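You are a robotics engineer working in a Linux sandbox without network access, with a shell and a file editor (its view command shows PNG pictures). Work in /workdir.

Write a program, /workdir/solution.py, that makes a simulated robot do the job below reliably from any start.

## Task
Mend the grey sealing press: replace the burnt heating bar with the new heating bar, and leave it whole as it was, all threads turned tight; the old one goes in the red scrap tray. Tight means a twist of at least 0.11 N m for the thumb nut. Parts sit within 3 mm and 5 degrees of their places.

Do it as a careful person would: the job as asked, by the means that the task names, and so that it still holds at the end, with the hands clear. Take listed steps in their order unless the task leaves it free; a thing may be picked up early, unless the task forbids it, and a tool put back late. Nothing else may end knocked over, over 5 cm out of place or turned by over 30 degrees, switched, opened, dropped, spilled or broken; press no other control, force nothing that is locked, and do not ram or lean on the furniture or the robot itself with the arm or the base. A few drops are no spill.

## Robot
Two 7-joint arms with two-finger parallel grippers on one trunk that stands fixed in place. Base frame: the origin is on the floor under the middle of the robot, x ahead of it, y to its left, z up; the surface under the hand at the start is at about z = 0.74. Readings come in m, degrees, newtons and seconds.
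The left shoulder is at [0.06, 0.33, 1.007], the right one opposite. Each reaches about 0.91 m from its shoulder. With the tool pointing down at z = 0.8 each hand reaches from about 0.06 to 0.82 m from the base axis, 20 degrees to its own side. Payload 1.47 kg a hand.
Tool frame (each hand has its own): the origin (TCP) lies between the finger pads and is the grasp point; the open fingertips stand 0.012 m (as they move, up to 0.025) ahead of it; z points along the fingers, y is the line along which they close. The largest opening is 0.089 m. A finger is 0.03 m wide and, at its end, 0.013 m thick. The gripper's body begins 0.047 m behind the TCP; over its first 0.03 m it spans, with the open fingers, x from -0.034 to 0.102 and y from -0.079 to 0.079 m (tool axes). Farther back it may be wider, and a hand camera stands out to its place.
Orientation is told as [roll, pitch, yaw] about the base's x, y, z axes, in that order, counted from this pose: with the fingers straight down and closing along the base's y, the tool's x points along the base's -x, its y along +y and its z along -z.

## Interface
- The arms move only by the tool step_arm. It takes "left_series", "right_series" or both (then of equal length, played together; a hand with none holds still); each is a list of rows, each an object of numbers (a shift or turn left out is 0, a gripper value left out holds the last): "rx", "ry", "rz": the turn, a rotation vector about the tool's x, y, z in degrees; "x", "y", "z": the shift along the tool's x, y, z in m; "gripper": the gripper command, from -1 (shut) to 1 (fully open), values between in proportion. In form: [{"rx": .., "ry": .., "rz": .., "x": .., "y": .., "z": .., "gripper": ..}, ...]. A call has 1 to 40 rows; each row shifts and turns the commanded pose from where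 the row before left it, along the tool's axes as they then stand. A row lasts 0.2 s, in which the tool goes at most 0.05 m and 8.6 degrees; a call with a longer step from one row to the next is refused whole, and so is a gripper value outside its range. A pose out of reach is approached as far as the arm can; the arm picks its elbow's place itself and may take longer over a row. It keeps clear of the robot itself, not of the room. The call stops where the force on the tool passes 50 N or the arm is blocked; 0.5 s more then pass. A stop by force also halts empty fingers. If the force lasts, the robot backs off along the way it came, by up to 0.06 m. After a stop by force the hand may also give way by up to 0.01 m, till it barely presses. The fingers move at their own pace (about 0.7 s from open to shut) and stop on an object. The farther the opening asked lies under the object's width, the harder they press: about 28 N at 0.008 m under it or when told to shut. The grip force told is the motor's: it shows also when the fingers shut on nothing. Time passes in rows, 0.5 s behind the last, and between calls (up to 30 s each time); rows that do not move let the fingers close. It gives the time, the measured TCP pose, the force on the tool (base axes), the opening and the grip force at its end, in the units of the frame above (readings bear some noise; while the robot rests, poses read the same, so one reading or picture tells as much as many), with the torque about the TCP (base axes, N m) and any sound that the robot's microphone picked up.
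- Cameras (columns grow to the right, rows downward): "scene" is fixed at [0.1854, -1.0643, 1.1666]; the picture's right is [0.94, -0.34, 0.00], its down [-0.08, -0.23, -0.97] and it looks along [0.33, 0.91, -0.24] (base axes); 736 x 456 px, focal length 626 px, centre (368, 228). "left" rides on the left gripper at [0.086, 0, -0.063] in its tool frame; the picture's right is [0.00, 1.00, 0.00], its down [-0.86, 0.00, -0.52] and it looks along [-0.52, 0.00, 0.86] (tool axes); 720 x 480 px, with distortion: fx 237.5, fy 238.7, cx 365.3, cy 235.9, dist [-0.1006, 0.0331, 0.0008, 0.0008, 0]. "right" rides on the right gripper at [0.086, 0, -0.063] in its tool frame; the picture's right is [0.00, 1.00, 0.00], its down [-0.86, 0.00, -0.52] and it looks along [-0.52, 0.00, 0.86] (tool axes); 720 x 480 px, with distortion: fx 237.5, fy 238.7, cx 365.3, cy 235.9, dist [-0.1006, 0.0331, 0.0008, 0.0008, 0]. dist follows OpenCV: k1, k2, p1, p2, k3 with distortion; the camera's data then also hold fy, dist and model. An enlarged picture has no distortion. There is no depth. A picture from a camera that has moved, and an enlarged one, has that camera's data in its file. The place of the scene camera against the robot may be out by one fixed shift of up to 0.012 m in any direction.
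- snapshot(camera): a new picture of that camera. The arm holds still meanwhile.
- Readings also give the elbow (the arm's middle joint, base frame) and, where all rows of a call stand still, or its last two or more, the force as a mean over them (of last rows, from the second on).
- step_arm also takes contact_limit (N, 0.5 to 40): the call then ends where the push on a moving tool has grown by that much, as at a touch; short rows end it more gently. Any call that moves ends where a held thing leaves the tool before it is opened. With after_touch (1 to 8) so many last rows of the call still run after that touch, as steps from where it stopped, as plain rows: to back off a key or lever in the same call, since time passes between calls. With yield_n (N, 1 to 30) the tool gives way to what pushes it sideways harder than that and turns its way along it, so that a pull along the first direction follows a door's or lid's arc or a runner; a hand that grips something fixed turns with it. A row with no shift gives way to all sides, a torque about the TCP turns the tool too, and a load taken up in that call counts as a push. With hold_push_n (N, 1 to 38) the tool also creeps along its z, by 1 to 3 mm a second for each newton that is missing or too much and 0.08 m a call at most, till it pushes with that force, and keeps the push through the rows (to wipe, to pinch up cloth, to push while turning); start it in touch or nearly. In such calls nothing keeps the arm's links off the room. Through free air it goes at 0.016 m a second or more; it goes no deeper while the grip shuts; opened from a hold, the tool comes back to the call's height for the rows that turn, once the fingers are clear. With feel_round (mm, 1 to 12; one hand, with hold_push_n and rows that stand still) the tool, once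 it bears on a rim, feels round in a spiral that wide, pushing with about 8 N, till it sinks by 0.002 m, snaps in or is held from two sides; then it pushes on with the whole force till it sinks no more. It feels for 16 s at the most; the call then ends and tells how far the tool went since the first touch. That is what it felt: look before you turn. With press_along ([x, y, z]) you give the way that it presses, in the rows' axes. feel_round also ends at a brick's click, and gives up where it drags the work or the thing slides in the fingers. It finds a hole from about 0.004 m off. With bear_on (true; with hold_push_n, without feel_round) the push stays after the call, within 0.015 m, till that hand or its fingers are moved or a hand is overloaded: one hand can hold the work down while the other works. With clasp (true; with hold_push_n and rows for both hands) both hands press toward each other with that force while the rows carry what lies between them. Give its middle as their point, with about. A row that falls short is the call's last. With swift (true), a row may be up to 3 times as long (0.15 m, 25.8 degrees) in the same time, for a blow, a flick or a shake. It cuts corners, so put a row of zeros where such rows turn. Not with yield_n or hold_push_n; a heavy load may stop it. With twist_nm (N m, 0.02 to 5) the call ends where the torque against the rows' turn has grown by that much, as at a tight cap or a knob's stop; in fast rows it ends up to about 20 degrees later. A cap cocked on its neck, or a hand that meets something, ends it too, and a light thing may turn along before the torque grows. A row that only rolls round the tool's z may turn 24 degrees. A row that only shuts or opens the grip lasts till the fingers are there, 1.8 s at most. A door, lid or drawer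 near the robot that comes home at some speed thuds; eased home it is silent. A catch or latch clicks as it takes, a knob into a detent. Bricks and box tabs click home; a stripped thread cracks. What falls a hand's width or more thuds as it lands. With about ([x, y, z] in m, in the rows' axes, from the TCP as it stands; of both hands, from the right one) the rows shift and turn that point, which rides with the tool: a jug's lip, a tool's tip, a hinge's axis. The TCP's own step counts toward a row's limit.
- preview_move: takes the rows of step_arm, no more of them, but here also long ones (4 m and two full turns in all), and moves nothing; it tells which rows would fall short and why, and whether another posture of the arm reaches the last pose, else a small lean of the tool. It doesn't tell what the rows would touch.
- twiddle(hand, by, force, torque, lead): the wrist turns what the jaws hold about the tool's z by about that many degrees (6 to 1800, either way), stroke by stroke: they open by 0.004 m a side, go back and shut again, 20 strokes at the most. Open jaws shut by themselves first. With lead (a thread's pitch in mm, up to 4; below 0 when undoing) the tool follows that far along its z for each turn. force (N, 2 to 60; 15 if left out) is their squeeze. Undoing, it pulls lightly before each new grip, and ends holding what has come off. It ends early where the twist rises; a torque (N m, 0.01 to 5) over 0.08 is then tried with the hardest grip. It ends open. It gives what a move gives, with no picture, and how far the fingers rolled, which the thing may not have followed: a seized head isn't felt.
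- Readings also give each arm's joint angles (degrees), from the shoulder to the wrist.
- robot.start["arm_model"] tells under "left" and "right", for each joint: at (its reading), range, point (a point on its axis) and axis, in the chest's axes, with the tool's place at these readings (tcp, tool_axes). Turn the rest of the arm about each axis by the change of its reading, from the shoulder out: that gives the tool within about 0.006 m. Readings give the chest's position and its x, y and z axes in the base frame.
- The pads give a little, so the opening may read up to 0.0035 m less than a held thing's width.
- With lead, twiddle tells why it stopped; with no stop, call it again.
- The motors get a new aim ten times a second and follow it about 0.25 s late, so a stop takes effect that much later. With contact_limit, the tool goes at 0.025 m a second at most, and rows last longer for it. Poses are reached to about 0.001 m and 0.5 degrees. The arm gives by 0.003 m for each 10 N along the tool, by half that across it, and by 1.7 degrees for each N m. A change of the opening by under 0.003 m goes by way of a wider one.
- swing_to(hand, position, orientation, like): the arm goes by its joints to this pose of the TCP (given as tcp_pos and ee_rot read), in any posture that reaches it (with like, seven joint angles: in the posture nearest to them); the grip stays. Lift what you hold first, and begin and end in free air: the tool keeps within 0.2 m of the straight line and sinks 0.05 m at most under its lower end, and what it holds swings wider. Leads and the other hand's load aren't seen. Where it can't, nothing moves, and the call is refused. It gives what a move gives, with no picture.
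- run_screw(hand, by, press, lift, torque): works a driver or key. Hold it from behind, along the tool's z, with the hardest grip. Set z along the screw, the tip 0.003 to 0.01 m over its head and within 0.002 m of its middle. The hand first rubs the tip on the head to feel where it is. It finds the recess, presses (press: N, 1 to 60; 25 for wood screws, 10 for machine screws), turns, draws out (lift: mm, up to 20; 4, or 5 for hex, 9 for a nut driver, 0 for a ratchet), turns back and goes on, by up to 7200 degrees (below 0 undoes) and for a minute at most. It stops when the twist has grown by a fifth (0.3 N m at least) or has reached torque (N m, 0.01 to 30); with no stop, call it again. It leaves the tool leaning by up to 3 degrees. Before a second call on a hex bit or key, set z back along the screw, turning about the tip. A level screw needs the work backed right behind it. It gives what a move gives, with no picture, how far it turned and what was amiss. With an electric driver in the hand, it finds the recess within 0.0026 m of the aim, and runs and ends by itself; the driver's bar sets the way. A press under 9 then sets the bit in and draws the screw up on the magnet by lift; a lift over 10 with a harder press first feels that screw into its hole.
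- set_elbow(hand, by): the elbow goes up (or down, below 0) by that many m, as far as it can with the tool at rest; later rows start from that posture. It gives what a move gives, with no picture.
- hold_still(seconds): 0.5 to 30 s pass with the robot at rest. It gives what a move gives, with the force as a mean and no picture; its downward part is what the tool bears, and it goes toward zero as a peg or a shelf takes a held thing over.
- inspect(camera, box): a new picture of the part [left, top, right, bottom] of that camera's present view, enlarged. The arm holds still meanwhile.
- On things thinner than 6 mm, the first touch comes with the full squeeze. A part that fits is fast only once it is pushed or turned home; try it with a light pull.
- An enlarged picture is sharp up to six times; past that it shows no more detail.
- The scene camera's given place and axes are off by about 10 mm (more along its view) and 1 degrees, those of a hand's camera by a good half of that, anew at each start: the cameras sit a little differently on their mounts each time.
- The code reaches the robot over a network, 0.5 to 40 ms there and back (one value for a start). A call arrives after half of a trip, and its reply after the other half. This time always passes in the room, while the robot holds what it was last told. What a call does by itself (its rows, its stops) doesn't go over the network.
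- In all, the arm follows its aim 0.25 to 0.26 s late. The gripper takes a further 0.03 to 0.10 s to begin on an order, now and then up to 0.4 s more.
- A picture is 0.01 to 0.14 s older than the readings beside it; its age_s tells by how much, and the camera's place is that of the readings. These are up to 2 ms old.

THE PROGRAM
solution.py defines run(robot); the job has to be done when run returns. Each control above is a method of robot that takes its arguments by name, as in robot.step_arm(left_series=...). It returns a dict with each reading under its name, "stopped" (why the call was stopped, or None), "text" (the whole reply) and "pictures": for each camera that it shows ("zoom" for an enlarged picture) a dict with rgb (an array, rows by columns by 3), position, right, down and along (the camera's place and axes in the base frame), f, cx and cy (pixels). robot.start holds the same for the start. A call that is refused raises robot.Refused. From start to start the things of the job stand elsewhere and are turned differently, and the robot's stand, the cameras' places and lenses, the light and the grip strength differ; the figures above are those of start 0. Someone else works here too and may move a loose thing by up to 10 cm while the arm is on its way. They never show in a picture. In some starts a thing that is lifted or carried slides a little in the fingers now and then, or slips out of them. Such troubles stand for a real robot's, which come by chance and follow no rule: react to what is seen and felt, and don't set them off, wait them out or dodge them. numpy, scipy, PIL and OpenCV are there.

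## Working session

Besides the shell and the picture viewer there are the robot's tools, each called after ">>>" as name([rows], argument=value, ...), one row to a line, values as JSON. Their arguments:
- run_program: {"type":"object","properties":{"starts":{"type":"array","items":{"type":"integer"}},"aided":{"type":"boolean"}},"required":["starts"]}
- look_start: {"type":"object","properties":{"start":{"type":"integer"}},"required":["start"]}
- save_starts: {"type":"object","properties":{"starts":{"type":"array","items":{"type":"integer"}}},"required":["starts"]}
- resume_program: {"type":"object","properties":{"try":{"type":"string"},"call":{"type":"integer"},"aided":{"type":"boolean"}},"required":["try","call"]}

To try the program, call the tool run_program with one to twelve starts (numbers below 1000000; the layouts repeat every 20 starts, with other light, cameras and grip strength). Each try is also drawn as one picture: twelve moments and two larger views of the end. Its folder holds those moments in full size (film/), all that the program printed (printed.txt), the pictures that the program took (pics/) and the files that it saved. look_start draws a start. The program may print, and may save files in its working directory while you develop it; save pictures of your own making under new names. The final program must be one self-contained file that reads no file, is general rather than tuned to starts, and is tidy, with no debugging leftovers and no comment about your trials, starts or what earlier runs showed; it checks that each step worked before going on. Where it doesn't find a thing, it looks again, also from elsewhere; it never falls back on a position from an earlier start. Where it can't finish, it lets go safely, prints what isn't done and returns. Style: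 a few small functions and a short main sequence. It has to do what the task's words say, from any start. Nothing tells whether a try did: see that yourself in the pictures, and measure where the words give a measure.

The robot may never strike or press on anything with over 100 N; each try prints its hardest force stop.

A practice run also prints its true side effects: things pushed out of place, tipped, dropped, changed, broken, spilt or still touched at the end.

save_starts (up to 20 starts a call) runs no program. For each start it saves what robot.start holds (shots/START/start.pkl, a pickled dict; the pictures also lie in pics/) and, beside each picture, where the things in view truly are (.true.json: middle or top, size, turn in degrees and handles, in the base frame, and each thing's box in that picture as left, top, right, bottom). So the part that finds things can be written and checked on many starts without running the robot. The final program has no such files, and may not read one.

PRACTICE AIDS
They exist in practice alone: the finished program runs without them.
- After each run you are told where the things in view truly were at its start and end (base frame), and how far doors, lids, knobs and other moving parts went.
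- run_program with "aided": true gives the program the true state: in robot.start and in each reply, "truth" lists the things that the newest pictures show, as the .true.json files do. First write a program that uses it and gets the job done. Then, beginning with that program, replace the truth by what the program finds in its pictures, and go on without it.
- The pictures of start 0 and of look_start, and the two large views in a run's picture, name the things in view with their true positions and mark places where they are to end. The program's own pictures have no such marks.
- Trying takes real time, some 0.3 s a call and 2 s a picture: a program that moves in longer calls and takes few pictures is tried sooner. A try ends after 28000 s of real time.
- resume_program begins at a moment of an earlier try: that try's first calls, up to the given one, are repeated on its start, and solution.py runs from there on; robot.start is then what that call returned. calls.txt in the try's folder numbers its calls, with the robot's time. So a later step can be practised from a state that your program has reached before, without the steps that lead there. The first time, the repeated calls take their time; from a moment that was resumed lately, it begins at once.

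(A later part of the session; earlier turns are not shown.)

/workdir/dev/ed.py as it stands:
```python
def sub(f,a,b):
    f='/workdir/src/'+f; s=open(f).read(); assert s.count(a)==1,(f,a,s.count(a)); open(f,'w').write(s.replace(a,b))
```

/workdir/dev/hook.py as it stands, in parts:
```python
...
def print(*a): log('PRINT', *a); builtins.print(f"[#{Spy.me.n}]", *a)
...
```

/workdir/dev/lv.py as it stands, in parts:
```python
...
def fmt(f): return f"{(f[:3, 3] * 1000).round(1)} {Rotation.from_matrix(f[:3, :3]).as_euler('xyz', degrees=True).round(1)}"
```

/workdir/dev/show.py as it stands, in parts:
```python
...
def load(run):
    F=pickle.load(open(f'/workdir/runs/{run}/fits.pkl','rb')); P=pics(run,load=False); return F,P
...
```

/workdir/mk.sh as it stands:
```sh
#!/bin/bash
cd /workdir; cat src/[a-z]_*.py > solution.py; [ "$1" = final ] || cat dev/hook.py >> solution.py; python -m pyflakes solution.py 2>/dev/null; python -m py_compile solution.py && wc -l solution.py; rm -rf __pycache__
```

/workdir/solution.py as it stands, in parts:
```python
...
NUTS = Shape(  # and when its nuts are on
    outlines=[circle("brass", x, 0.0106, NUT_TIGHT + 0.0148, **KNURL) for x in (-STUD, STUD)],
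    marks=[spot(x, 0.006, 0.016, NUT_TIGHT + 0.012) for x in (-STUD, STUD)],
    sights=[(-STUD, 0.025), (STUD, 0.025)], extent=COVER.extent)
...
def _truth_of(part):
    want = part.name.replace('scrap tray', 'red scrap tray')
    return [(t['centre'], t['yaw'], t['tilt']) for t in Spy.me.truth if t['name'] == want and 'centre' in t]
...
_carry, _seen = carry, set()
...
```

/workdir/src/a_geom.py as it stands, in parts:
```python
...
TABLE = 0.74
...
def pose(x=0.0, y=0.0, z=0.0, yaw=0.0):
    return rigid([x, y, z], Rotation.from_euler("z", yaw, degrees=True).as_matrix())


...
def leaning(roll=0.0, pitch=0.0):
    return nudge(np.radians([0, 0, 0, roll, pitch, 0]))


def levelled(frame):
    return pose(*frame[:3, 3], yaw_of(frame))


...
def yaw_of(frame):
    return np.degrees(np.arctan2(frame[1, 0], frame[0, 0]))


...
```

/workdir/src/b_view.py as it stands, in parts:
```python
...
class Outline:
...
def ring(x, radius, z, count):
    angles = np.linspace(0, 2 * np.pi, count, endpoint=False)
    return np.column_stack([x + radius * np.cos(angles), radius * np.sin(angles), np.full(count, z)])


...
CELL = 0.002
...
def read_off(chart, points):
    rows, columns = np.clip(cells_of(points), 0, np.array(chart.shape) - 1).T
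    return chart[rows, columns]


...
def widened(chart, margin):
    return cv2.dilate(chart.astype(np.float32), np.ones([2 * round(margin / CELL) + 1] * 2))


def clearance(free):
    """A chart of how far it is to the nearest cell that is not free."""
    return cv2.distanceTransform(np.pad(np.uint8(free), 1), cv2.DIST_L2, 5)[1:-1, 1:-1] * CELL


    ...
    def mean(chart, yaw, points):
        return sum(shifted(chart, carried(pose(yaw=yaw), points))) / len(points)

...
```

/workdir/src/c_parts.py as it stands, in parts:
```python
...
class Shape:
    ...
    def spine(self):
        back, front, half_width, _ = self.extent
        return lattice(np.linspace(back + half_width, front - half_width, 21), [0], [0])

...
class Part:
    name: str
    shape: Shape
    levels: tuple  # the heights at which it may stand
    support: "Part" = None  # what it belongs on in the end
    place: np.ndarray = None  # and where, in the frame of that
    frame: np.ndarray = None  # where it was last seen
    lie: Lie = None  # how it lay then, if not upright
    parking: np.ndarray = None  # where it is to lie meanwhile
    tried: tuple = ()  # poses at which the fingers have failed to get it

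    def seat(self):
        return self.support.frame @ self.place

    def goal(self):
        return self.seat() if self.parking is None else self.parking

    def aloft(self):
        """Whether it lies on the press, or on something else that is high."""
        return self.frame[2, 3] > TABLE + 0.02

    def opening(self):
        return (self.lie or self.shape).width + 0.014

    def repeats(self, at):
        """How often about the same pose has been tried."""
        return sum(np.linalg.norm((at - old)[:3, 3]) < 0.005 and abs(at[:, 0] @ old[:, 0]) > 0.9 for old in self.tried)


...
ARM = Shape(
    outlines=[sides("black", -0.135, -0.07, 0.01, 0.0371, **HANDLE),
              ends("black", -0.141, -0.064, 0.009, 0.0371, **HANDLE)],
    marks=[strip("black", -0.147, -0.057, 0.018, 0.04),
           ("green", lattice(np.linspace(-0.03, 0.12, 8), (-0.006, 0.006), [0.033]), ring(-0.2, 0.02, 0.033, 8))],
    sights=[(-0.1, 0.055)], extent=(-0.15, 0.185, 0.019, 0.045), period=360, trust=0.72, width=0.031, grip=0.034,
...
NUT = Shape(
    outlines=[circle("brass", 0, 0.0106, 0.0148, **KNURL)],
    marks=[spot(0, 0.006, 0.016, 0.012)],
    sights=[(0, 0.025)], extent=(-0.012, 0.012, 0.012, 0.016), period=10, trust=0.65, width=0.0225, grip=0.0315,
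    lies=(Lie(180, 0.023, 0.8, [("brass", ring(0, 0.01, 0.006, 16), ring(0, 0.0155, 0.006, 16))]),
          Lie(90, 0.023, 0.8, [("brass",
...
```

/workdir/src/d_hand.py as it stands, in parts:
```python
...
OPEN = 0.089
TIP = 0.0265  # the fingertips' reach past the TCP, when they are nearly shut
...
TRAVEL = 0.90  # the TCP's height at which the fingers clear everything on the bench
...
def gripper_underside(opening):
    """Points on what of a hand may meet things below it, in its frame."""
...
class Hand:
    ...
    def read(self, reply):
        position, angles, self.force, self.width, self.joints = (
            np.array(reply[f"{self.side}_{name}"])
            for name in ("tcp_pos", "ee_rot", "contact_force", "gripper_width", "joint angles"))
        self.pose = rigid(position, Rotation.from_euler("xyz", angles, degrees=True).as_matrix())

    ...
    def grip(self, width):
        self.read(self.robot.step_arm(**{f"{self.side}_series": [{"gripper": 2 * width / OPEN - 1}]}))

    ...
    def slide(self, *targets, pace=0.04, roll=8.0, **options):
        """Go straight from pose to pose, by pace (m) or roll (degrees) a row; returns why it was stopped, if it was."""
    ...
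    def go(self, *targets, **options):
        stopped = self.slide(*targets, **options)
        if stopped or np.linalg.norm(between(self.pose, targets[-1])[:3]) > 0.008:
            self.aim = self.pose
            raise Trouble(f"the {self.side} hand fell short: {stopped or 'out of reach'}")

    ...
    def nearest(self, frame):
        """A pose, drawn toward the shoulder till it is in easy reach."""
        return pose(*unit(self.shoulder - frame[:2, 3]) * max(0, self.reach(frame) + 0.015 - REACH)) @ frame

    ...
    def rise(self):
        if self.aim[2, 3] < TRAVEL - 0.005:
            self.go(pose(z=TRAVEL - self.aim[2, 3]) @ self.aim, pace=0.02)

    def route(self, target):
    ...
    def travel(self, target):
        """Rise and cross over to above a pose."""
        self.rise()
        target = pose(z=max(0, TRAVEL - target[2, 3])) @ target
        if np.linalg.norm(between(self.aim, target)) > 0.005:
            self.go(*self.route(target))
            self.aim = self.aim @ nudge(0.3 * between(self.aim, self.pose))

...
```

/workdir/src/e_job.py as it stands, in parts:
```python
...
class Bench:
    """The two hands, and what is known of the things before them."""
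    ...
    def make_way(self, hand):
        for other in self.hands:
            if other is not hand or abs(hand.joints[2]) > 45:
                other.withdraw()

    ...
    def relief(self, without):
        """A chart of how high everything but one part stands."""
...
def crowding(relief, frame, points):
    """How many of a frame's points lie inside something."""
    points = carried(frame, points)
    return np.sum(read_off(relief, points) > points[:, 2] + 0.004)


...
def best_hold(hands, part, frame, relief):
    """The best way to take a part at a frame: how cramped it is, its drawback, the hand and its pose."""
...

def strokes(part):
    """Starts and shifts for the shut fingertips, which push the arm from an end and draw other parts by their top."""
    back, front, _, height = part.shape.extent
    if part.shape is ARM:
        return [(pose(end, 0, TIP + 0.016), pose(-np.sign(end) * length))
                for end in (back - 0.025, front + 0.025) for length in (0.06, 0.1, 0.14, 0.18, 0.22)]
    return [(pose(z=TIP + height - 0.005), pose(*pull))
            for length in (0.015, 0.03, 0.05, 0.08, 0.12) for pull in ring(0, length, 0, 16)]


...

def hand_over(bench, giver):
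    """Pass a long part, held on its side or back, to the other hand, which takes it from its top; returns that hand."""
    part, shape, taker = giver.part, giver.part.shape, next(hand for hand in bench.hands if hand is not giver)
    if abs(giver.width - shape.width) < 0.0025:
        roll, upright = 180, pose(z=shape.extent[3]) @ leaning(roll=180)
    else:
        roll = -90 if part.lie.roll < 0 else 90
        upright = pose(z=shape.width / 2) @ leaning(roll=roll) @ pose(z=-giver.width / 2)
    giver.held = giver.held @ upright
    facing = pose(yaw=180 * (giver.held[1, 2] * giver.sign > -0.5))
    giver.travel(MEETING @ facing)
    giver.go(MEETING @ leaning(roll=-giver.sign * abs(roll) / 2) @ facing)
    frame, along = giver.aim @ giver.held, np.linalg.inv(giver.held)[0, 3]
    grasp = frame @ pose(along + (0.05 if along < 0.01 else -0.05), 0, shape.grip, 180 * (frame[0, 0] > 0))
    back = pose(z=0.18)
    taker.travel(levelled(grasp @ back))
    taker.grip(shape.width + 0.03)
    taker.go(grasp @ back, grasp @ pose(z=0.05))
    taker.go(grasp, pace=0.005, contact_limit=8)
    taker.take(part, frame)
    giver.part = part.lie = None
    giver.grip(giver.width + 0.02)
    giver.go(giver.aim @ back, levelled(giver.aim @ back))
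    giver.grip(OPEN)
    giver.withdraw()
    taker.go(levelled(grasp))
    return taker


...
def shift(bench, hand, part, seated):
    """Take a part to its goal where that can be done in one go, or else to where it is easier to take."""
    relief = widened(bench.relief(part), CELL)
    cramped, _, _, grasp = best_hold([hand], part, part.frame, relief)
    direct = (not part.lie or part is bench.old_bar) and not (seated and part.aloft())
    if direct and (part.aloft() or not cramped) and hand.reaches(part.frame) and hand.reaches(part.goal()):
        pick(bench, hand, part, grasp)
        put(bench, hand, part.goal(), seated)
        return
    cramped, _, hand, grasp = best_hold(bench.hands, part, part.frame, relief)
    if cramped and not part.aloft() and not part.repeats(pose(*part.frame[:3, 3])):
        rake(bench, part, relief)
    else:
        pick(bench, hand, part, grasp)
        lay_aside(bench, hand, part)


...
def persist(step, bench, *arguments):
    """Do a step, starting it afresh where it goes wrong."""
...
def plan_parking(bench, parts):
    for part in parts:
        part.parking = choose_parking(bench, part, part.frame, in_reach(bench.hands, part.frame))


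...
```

View /workdir/m.png

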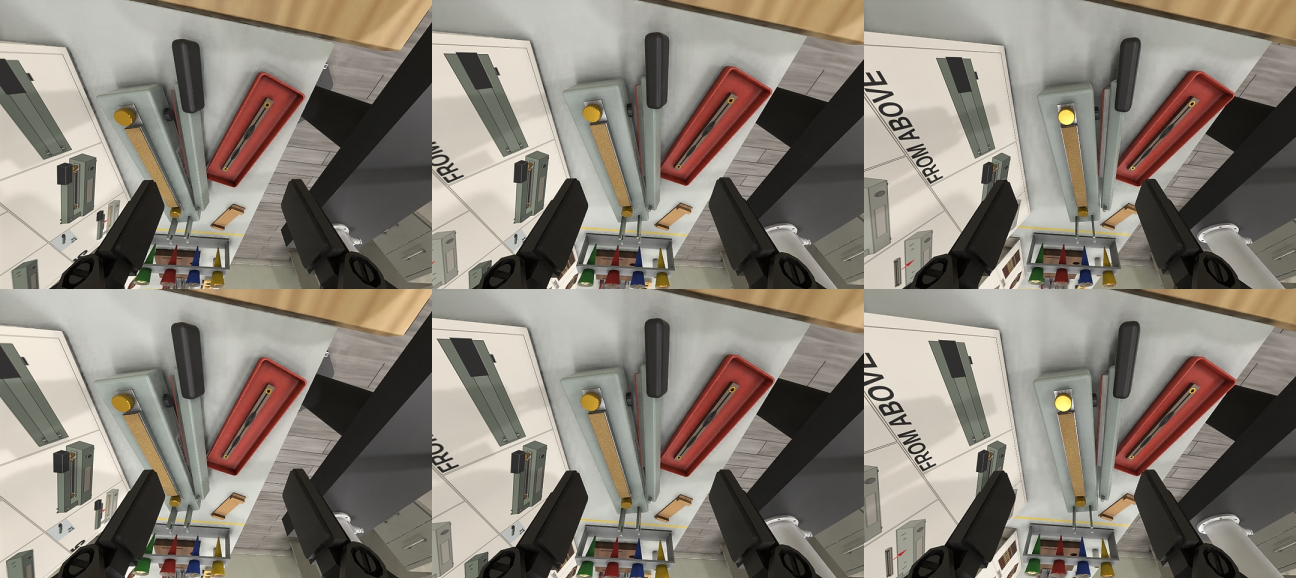

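```bash
cd /workdir; cp -r src src_031; cd dev && python - <<'E'
from ed import sub
s=open('../src/e_job.py').read()
a=s.index('def strokes(part):'); b=s.index('def hand_over(bench, giver):')
new='''def touches(part, pull):
    """Poses of a hand, in a part's frame, from which to shift it by a pull, each with the fingers' opening."""
    back, front, _, height = part.shape.extent
    if part.shape is not ARM:  # drawn by its top
        yaws = range(0, 360, 30) if part.shape is NUT else (-90, 90)
        return [(pose(z=TIP + height - 0.005, yaw=yaw) @ pose(-0.006), 0) for yaw in yaws]
    tugs = [(pose(x, 0, ARM.grip, yaw), part.opening()) for x in (back + 0.035, front - 0.025) for yaw in (0, 180)]
    behind = back - 0.025 if pull[0] > 0 else front + 0.025
    return tugs + [(pose(behind, 0, TIP + 0.016, yaw), 0) for yaw in (-90, 90) if abs(pull[1]) < 1e-6]


def plan_stroke(bench, part, relief):
    """The stroke that is likeliest to bring a part into the open: the hand, its opening, and its first and last pose."""
    frame, wider = levelled(part.frame), widened(relief, part.shape.extent[2] - 0.004)
    off_table = clearance(bench.grey | bench.wood) < 0.02
    plans = []
    for pull in np.vstack([ring(0, length, 0, 16) for length in (0.015, 0.03, 0.05, 0.08, 0.12, 0.17)]):
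        path = [frame @ pose(*share * pull) for share in np.linspace(0, 1, 5)]
        trouble = (np.mean([crowding(wider, at, part.shape.spine()) for at in path])
                   + sum(min(best_hold(bench.hands, part, path[-1], chart)[0], 8) for chart in (relief, wider))
                   + 20 * np.linalg.norm(pull) + 100 * read_off(off_table, path[-1][None, :3, 3])[0])
        for touch, opening in touches(part, pull):
            way, underside = [at @ touch for at in path], gripper_underside(opening)
            blocked = np.max([crowding(relief, at, underside) for at in way]) + 2 * part.repeats(way[0])
            plans += [(trouble + blocked + 10 * max(map(hand.strain, way)), hand, opening, way[0], way[-1])
                      for hand in bench.hands]
    return min(plans, key=lambda plan: plan[0])[1:]


def rake(bench, part, relief):
    """Shift a part out of a tight corner."""
    hand, opening, start, end = plan_stroke(bench, part, relief)
    part.tried += (start, part.frame)
    bench.make_way(hand)
    hand.travel(start)
    hand.grip(opening)
    hand.go(pose(z=0.035) @ start, pace=0.01, contact_limit=6)
    if hand.slide(start, pace=0.002, contact_limit=3):
        hand.go(pose(z=0.002 if part.shape is ARM else -0.002) @ hand.aim)
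    hand.grip(0)
    hand.slide(pose(*end[:2, 3], hand.aim[2, 3], yaw_of(end)), pace=0.004, contact_limit=10)
    part.frame = pose(*(hand.pose - start)[:2, 3]) @ part.frame
    hand.aim = hand.pose
    hand.grip(opening)
    hand.rise()
    hand.grip(OPEN)


'''
open('../src/e_job.py','w').write(s[:a]+new+s[b:])
sub('e_job.py','''    if cramped and not part.aloft() and not part.repeats(pose(*part.frame[:3, 3])):
''','''    stuck = any(np.linalg.norm((last - part.frame)[:3, 3]) < 0.005 for last in part.tried[-1:])
    if cramped and not stuck and not part.aloft():
''')
sub('c_parts.py','''    tried: tuple = ()  # poses at which the fingers have failed to get it''','''    tried: tuple = ()  # where the fingers have been at it since it was last picked up''')
sub('d_hand.py','''        if self.aim[2, 3] < TRAVEL - 0.005:
            self.go(pose(z=TRAVEL - self.aim[2, 3]) @ self.aim, pace=0.02)
''','''        if (height := TRAVEL - self.aim[2, 3]) > 0.005:
            self.go(pose(z=height / 2) @ self.aim, self.nearest(pose(z=height) @ self.aim), pace=0.02)
''')
sub('d_hand.py','''        target = pose(z=max(0, TRAVEL - target[2, 3])) @ target
''','''        target = self.nearest(pose(z=max(0, TRAVEL - target[2, 3])) @ target)
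''')
E
cd /workdir; ./mk.sh; awk 'length>120{print FILENAME": "FNR}' src/*.py; ls dev; cat dev/t11.py | head -40
```

```text
1454 solution.py
src/e_job.py: 450
ba.py
ba2.py
ba3.py
ba4.py
ba5.py
c1.pkl
c1.py
c2.pkl
c2.py
c3.pkl
c3.py
c3e.pkl
c4.pkl
c4.py
c5.py
c6.py
cal.pkl
cal6.pkl
col.py
col2.py
d1.py
ds.py
e1.py
e10.py
e11.py
e12.py
e2.py
e3.py
e4.py
e5.py
e6.py
e7.py
e8.py
e9.py
ed.py
eyes.pkl
fing.pkl
fingfit.pkl
fl.py
fl2.py
fl3.py
fl4.py
flip.py
hook.py
inhand.py
lies.py
lv.py
o1.py
r1.py
r2.py
r3.py
r4.py
rays.pkl
refit.py
show.py
sp.py
st1.py
st2.py
t1.py
t10.py
t11.py
t2.py
t5.py
t6.py
t7.py
t8.py
vlib.py
x1.py
x2.py
x3.py
x4.py
x5.py
xlib.py
xres.py
# re-fit all saved fits with best_fit; compare with the earlier verdicts and truth
from show import *
from lv import fmt
import multiprocessing as mp
H=dict(ARM=0.023,COVER=0.006,NEW_BAR=0.0045,OLD_BAR=0.0045,NUT=0.008,TRAY=0.011)
N=dict(ARM='press arm',COVER='cloth cover',NEW_BAR='new heating bar',OLD_BAR='burnt heating bar',NUT='thumb nut',TRAY='red scrap tray')
def one(run):
    F,P=load(run); out=[]; last=None
    for i,f in enumerate(F):
        if f['name'] not in H or tuple(f['freedom'])==FLAT: continue
        key=[v[0] for v in f['views']]
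        if key==last: continue
        last=key; V=mkviews(f,P); sh=globals()[f['name']]
        fr=best_fit(sh.outlines,V,f['start'],f['freedom']); ag=agreement(sh.outlines,fr,V)
        tr=[t for t in f['truth'] if t['name']==N[f['name']] and 'centre' in t]
        if not tr: continue
        c=carried(fr,[0.0145*(sh is ARM),0,H[f['name']]]); t=min(tr,key=lambda t:np.linalg.norm(c-t['centre'])); e=(c-t['centre'])*1000
        hand=tuple(f['freedom'])==IN_FINGERS
        ok=ag>(0.6 if hand else sh.trust) and fr[2,3]>TABLE-0.004 and not (sh is NUT and not hand and roughness(V,fr@pose(z=0.016),0.007)>0.05)
        good=np.linalg.norm(e)<(4 if sh is ARM else 2.5) and t['tilt']<20
        near=np.linalg.norm(carried(f['start'],[0.0145*(sh is ARM),0,H[f['name']]])-t['centre'])<0.012 and t['tilt']<20
        if ok!=good or (near and not ok): out.append(f"{run} {i} {f['name']} {'hand' if hand else ''} ok={ok} agree {ag:.2f} err {e.round(1)} tilt {t['tilt']}")
    return out
if __name__=='__main__':
    runs=sorted(r.split('/')[-1] for a in sys.argv[1:] for r in glob.glob(f'/workdir/runs/{a}*'))
    with mp.Pool(4) as p:
        for o in p.map(one,runs): print(*o,sep='\n') if o else None
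```

```bash
cd /workdir/dev; python - <<'E'
from ed import sub
sub('e_job.py','''"""The stroke that is likeliest to bring a part into the open: the hand, its opening, and its first and last pose."""''','''"""The stroke that is likeliest to bring a part into the open: the hand, its opening, its first and last pose."""''')
E
cd ..; ./mk.sh; cd dev; cat r4.py; cat show.py | head -20; cat lv.py | head -20
```

```text
1454 solution.py
from refit import *
import refit
D=gather('NUT',R16); H=gather('NUT',R16,hand=True); print(len(D),len(H))
H2=[]
for k,(run,i,T,V) in enumerate(H): 
    F,P=load(run); t=[t for t in F[i]['truth'] if t['name']=='thumb nut']; t=min(t,key=lambda t:np.linalg.norm(np.array(t['centre'][:2])-T[:2,3]))
    T=T.copy(); T[2,3]=(t['centre'][2]+np.mean(t['foot_top_z']))/2-0.008; H2.append((run,i,T,V))
def stats(O,D,fr):
    E=np.array([between(T,fit(O,V,T@pose(0.001,0,0.001),fr,0.005))[:3] for _,_,T,V in D])*1000; return E.mean(0).round(2),E.std(0).round(2)
for p in ([10.62,14.82,10.16,0.71],[10.2,15,10.2,1],[10.3,15,10.5,1],[10.3,15,11,1],[10.5,15.2,11,0.8],[11.3,15.5,11.5,0],[11.3,15.5,12,0],[11.3,15.2,11.7,0],[11.2,15.3,11.8,0]):
    p=np.array(p)/1000
    O=[Outline("brass", ring(0, p[0], p[1], 32), np.cross(UP, ring(0, 1, 0, 32)), p[2], p[3])]
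    print(p*1000,stats(O,D,LOOSE),stats(O,D,FLAT),stats(O,H2,IN_FINGERS),stats(O,H2,(0.004,0.0005,0.001,0.3,1,0.5)))
from ds import *
def load(run):
    F=pickle.load(open(f'/workdir/runs/{run}/fits.pkl','rb')); P=pics(run,load=False); return F,P
def mkviews(f,P):
    V=[]
    for idx,cam,tint,hid in f['views']:
        p=dict(P[idx]); p['rgb']=np.array(Image.open(p['file']).convert('RGB'))
        v=View(p,cam,tint); v.raw=p['rgb']; v.idx=idx
        for h in hid: v.hide(h)
        V.append(v)
    return V
def draw(v,outlines,frame,col=(0,255,0),gain=None):
    im=np.clip(v.rgb*140,0,255).astype(np.uint8).copy()
    im[v.clear<0.5]=(im[v.clear<0.5]*0.6+np.array([0,0,60])).astype(np.uint8)
    for o in outlines:
        pts=carried(frame,o.points); tg=o.tangents@frame[:3,:3].T
        facing=np.sum(np.cross(tg,frame[:3,2])*(v.eye-pts),axis=1)>0
        pts=pts-np.outer(facing*o.wall,frame[:3,2])
        for q in v.pixels(pts): 
            if np.all(np.abs(q)<5000): cv2.circle(im,(int(round(q[0])),int(round(q[1]))),2,col,-1)
from ds import *
_cache={}
def views_of(run,ids):
    if run not in _cache:
        P=pics(run,load=False); F=pickle.load(open(f'/workdir/runs/{run}/fits.pkl','rb')); cal={}
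        for f in F:
            if f['name']!='FINGERS':
                for i,cam,tint,hid in f['views']: cal[P[i]['side']]=(np.linalg.inv(handpose(P[i]))@cam,tint)
        for f in F:
            if f['name']=='FINGERS':
                i,cam,tint,hid=f['views'][0]; cal[P[i]['side']]=(np.linalg.inv(f['frame'])@MOUNT,tint)
        _cache[run]=P,cal
    P,cal=_cache[run]; out=[]
    for i in ids:
        p=dict(P[i]); p['rgb']=np.array(Image.open(p['file']).convert('RGB')); mount,tint=cal[p['side']]
        h=Hand.__new__(Hand); h.pose=handpose(p); h.mount,h.tint,h.width=mount,tint,p['w']; h.picture=lambda box:p
        v=h.view(None); v.p=p; out.append(v)
    return out
def truth(v,name): return [t for t in v.p['truth'] or [] if t['name']==name and 'centre' in t]
def fmt(f): return f"{(f[:3, 3] * 1000).round(1)} {Rotation.from_matrix(f[:3, :3]).as_euler('xyz', degrees=True).round(1)}"
```

```bash
cd /workdir/dev; cat ds.py | head -20; cat > p1.py <<'E'
from lv import *
import time
def mock(run):
    c=pickle.load(open(f'/workdir/runs/{run}/chart.pkl','rb'))
    class R: 
        start={'pictures':{'left':{},'right':{}}, **{f'{s}_{n}':[0,0,0] for s in('left','right') for n in ("tcp_pos", "ee_rot", "contact_force", "gripper_width", "joint angles")}}
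    b=Bench(R); b.grey,b.wood,b.bay,b.ground=c['grey'],c['wood'],c['bay'],c['ground']
    for p,f in zip((b.press,b.tray,*b.parts),c['frames']): p.frame=f
    return b
if __name__=='__main__':
    b=mock('031_start228'); b.tray.frame=pose(0.446,-0.009,TABLE,-106); b.new_bar.frame=b.press.frame; b.old_bar.frame=b.tray.frame
    a=b.arm; a.frame=pose(0.5514,-0.0088,0.7498,99.1)@leaning(pitch=-2.3); a.lie=ARM.lies[1]
    for k in range(3):
        t=time.time(); h,o,s,e=plan_stroke(b,a,widened(b.relief(a),CELL)); print(h.side,o,fmt(s),fmt(e),time.time()-t); a.tried+=(s,a.frame)
E
python p1.py
```

```text
import sys, pickle, glob, numpy as np, cv2
from PIL import Image
sys.path.insert(0,'/workdir/dev')
from vlib import sheet
for f in sorted(glob.glob('/workdir/src/[a-e]_*.py')): exec(compile(open(f).read(),f,'exec'))
np.set_printoptions(precision=4, suppress=True, linewidth=200)
def pics(run,tag=None,side=None,load=True):
    P=pickle.load(open(f'/workdir/runs/{run}/pics.pkl','rb'))
    files=sorted(glob.glob(f'/workdir/runs/{run}/pics/*_zoom.png'),key=lambda f:int(f.split('/')[-1].split('_')[0]))
    for p,f in zip(P,files): p['file']=f
    P=[p for p in P if (tag is None or p['tag'].startswith(tag)) and (side is None or p['side']==side)]
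    if load:
        for p in P: p['rgb']=np.array(Image.open(p['file']).convert('RGB'))
    return P
def handpose(p):
    axes=Rotation.from_matrix(np.column_stack([p[n] for n in ('right','down','along')])).as_matrix()@MOUNT[:3,:3].T
    return rigid(p['p'],axes)
right 0.056 [ 569.6 -122.4  783.8] [  0.    0.  -80.9] [ 588.6 -240.8  783.8] [  0.    0.  -80.9] 1.3749375343322754
right 0.056 [ 569.6 -122.4  783.8] [  0.    0.  -80.9] [ 588.6 -240.8  783.8] [  0.    0.  -80.9] 1.4684269428253174
right 0.056 [ 569.6 -122.4  783.8] [  0.    0.  -80.9] [ 588.6 -240.8  783.8] [  0.    0.  -80.9] 1.5299012660980225
```

```bash
cd /workdir; cat xmk.sh; cd dev; python - <<'E'
from ed import sub
sub('e_job.py',"+ 2 * part.repeats(way[0])","+ 4 * part.repeats(way[0])")
E
cat > x6.py <<'E'

DROP = {'press arm': 1.0}
def mend(bench):
    persist(look_round, bench)
    for k in range(2):
        _seen.clear()
        if k: plan_parking(bench, [bench.cover, bench.arm])
        persist(move, bench, bench.arm); print('parked', _truth_of(bench.arm))
        persist(look_again, bench)
        persist(refit, bench, bench.arm, NUTS); print('seated', _truth_of(bench.arm))
E
cd ..; ./xmk.sh dev/x6.py; tail -15 solution.py
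```

```text
#!/bin/bash
# xmk.sh dev/exp.py : src + hook + experiment (defines mend)
cd /workdir; cat src/[a-z]_*.py dev/hook.py "$@" > solution.py; python -m pyflakes solution.py 2>/dev/null | grep -v redefinition; python -m py_compile solution.py && wc -l solution.py; rm -rf __pycache__
1464 solution.py
    if not all(k in s.start.get('pictures', {}) for k in ('left', 'right')):
        s.start = dict(s.start, pictures={k: robot.snapshot(camera=k)['pictures'][k] for k in ('left', 'right')})
    try: _run(s)
    except Exception: log(traceback.format_exc()); raise
    finally: pickle.dump(s.pics, open('pics.pkl', 'wb')); pickle.dump(s.fits, open('fits.pkl', 'wb'))

DROP = {'press arm': 1.0}
def mend(bench):
    persist(look_round, bench)
    for k in range(2):
        _seen.clear()
        if k: plan_parking(bench, [bench.cover, bench.arm])
        persist(move, bench, bench.arm); print('parked', _truth_of(bench.arm))
        persist(look_again, bench)
        persist(refit, bench, bench.arm, NUTS); print('seated', _truth_of(bench.arm))
```

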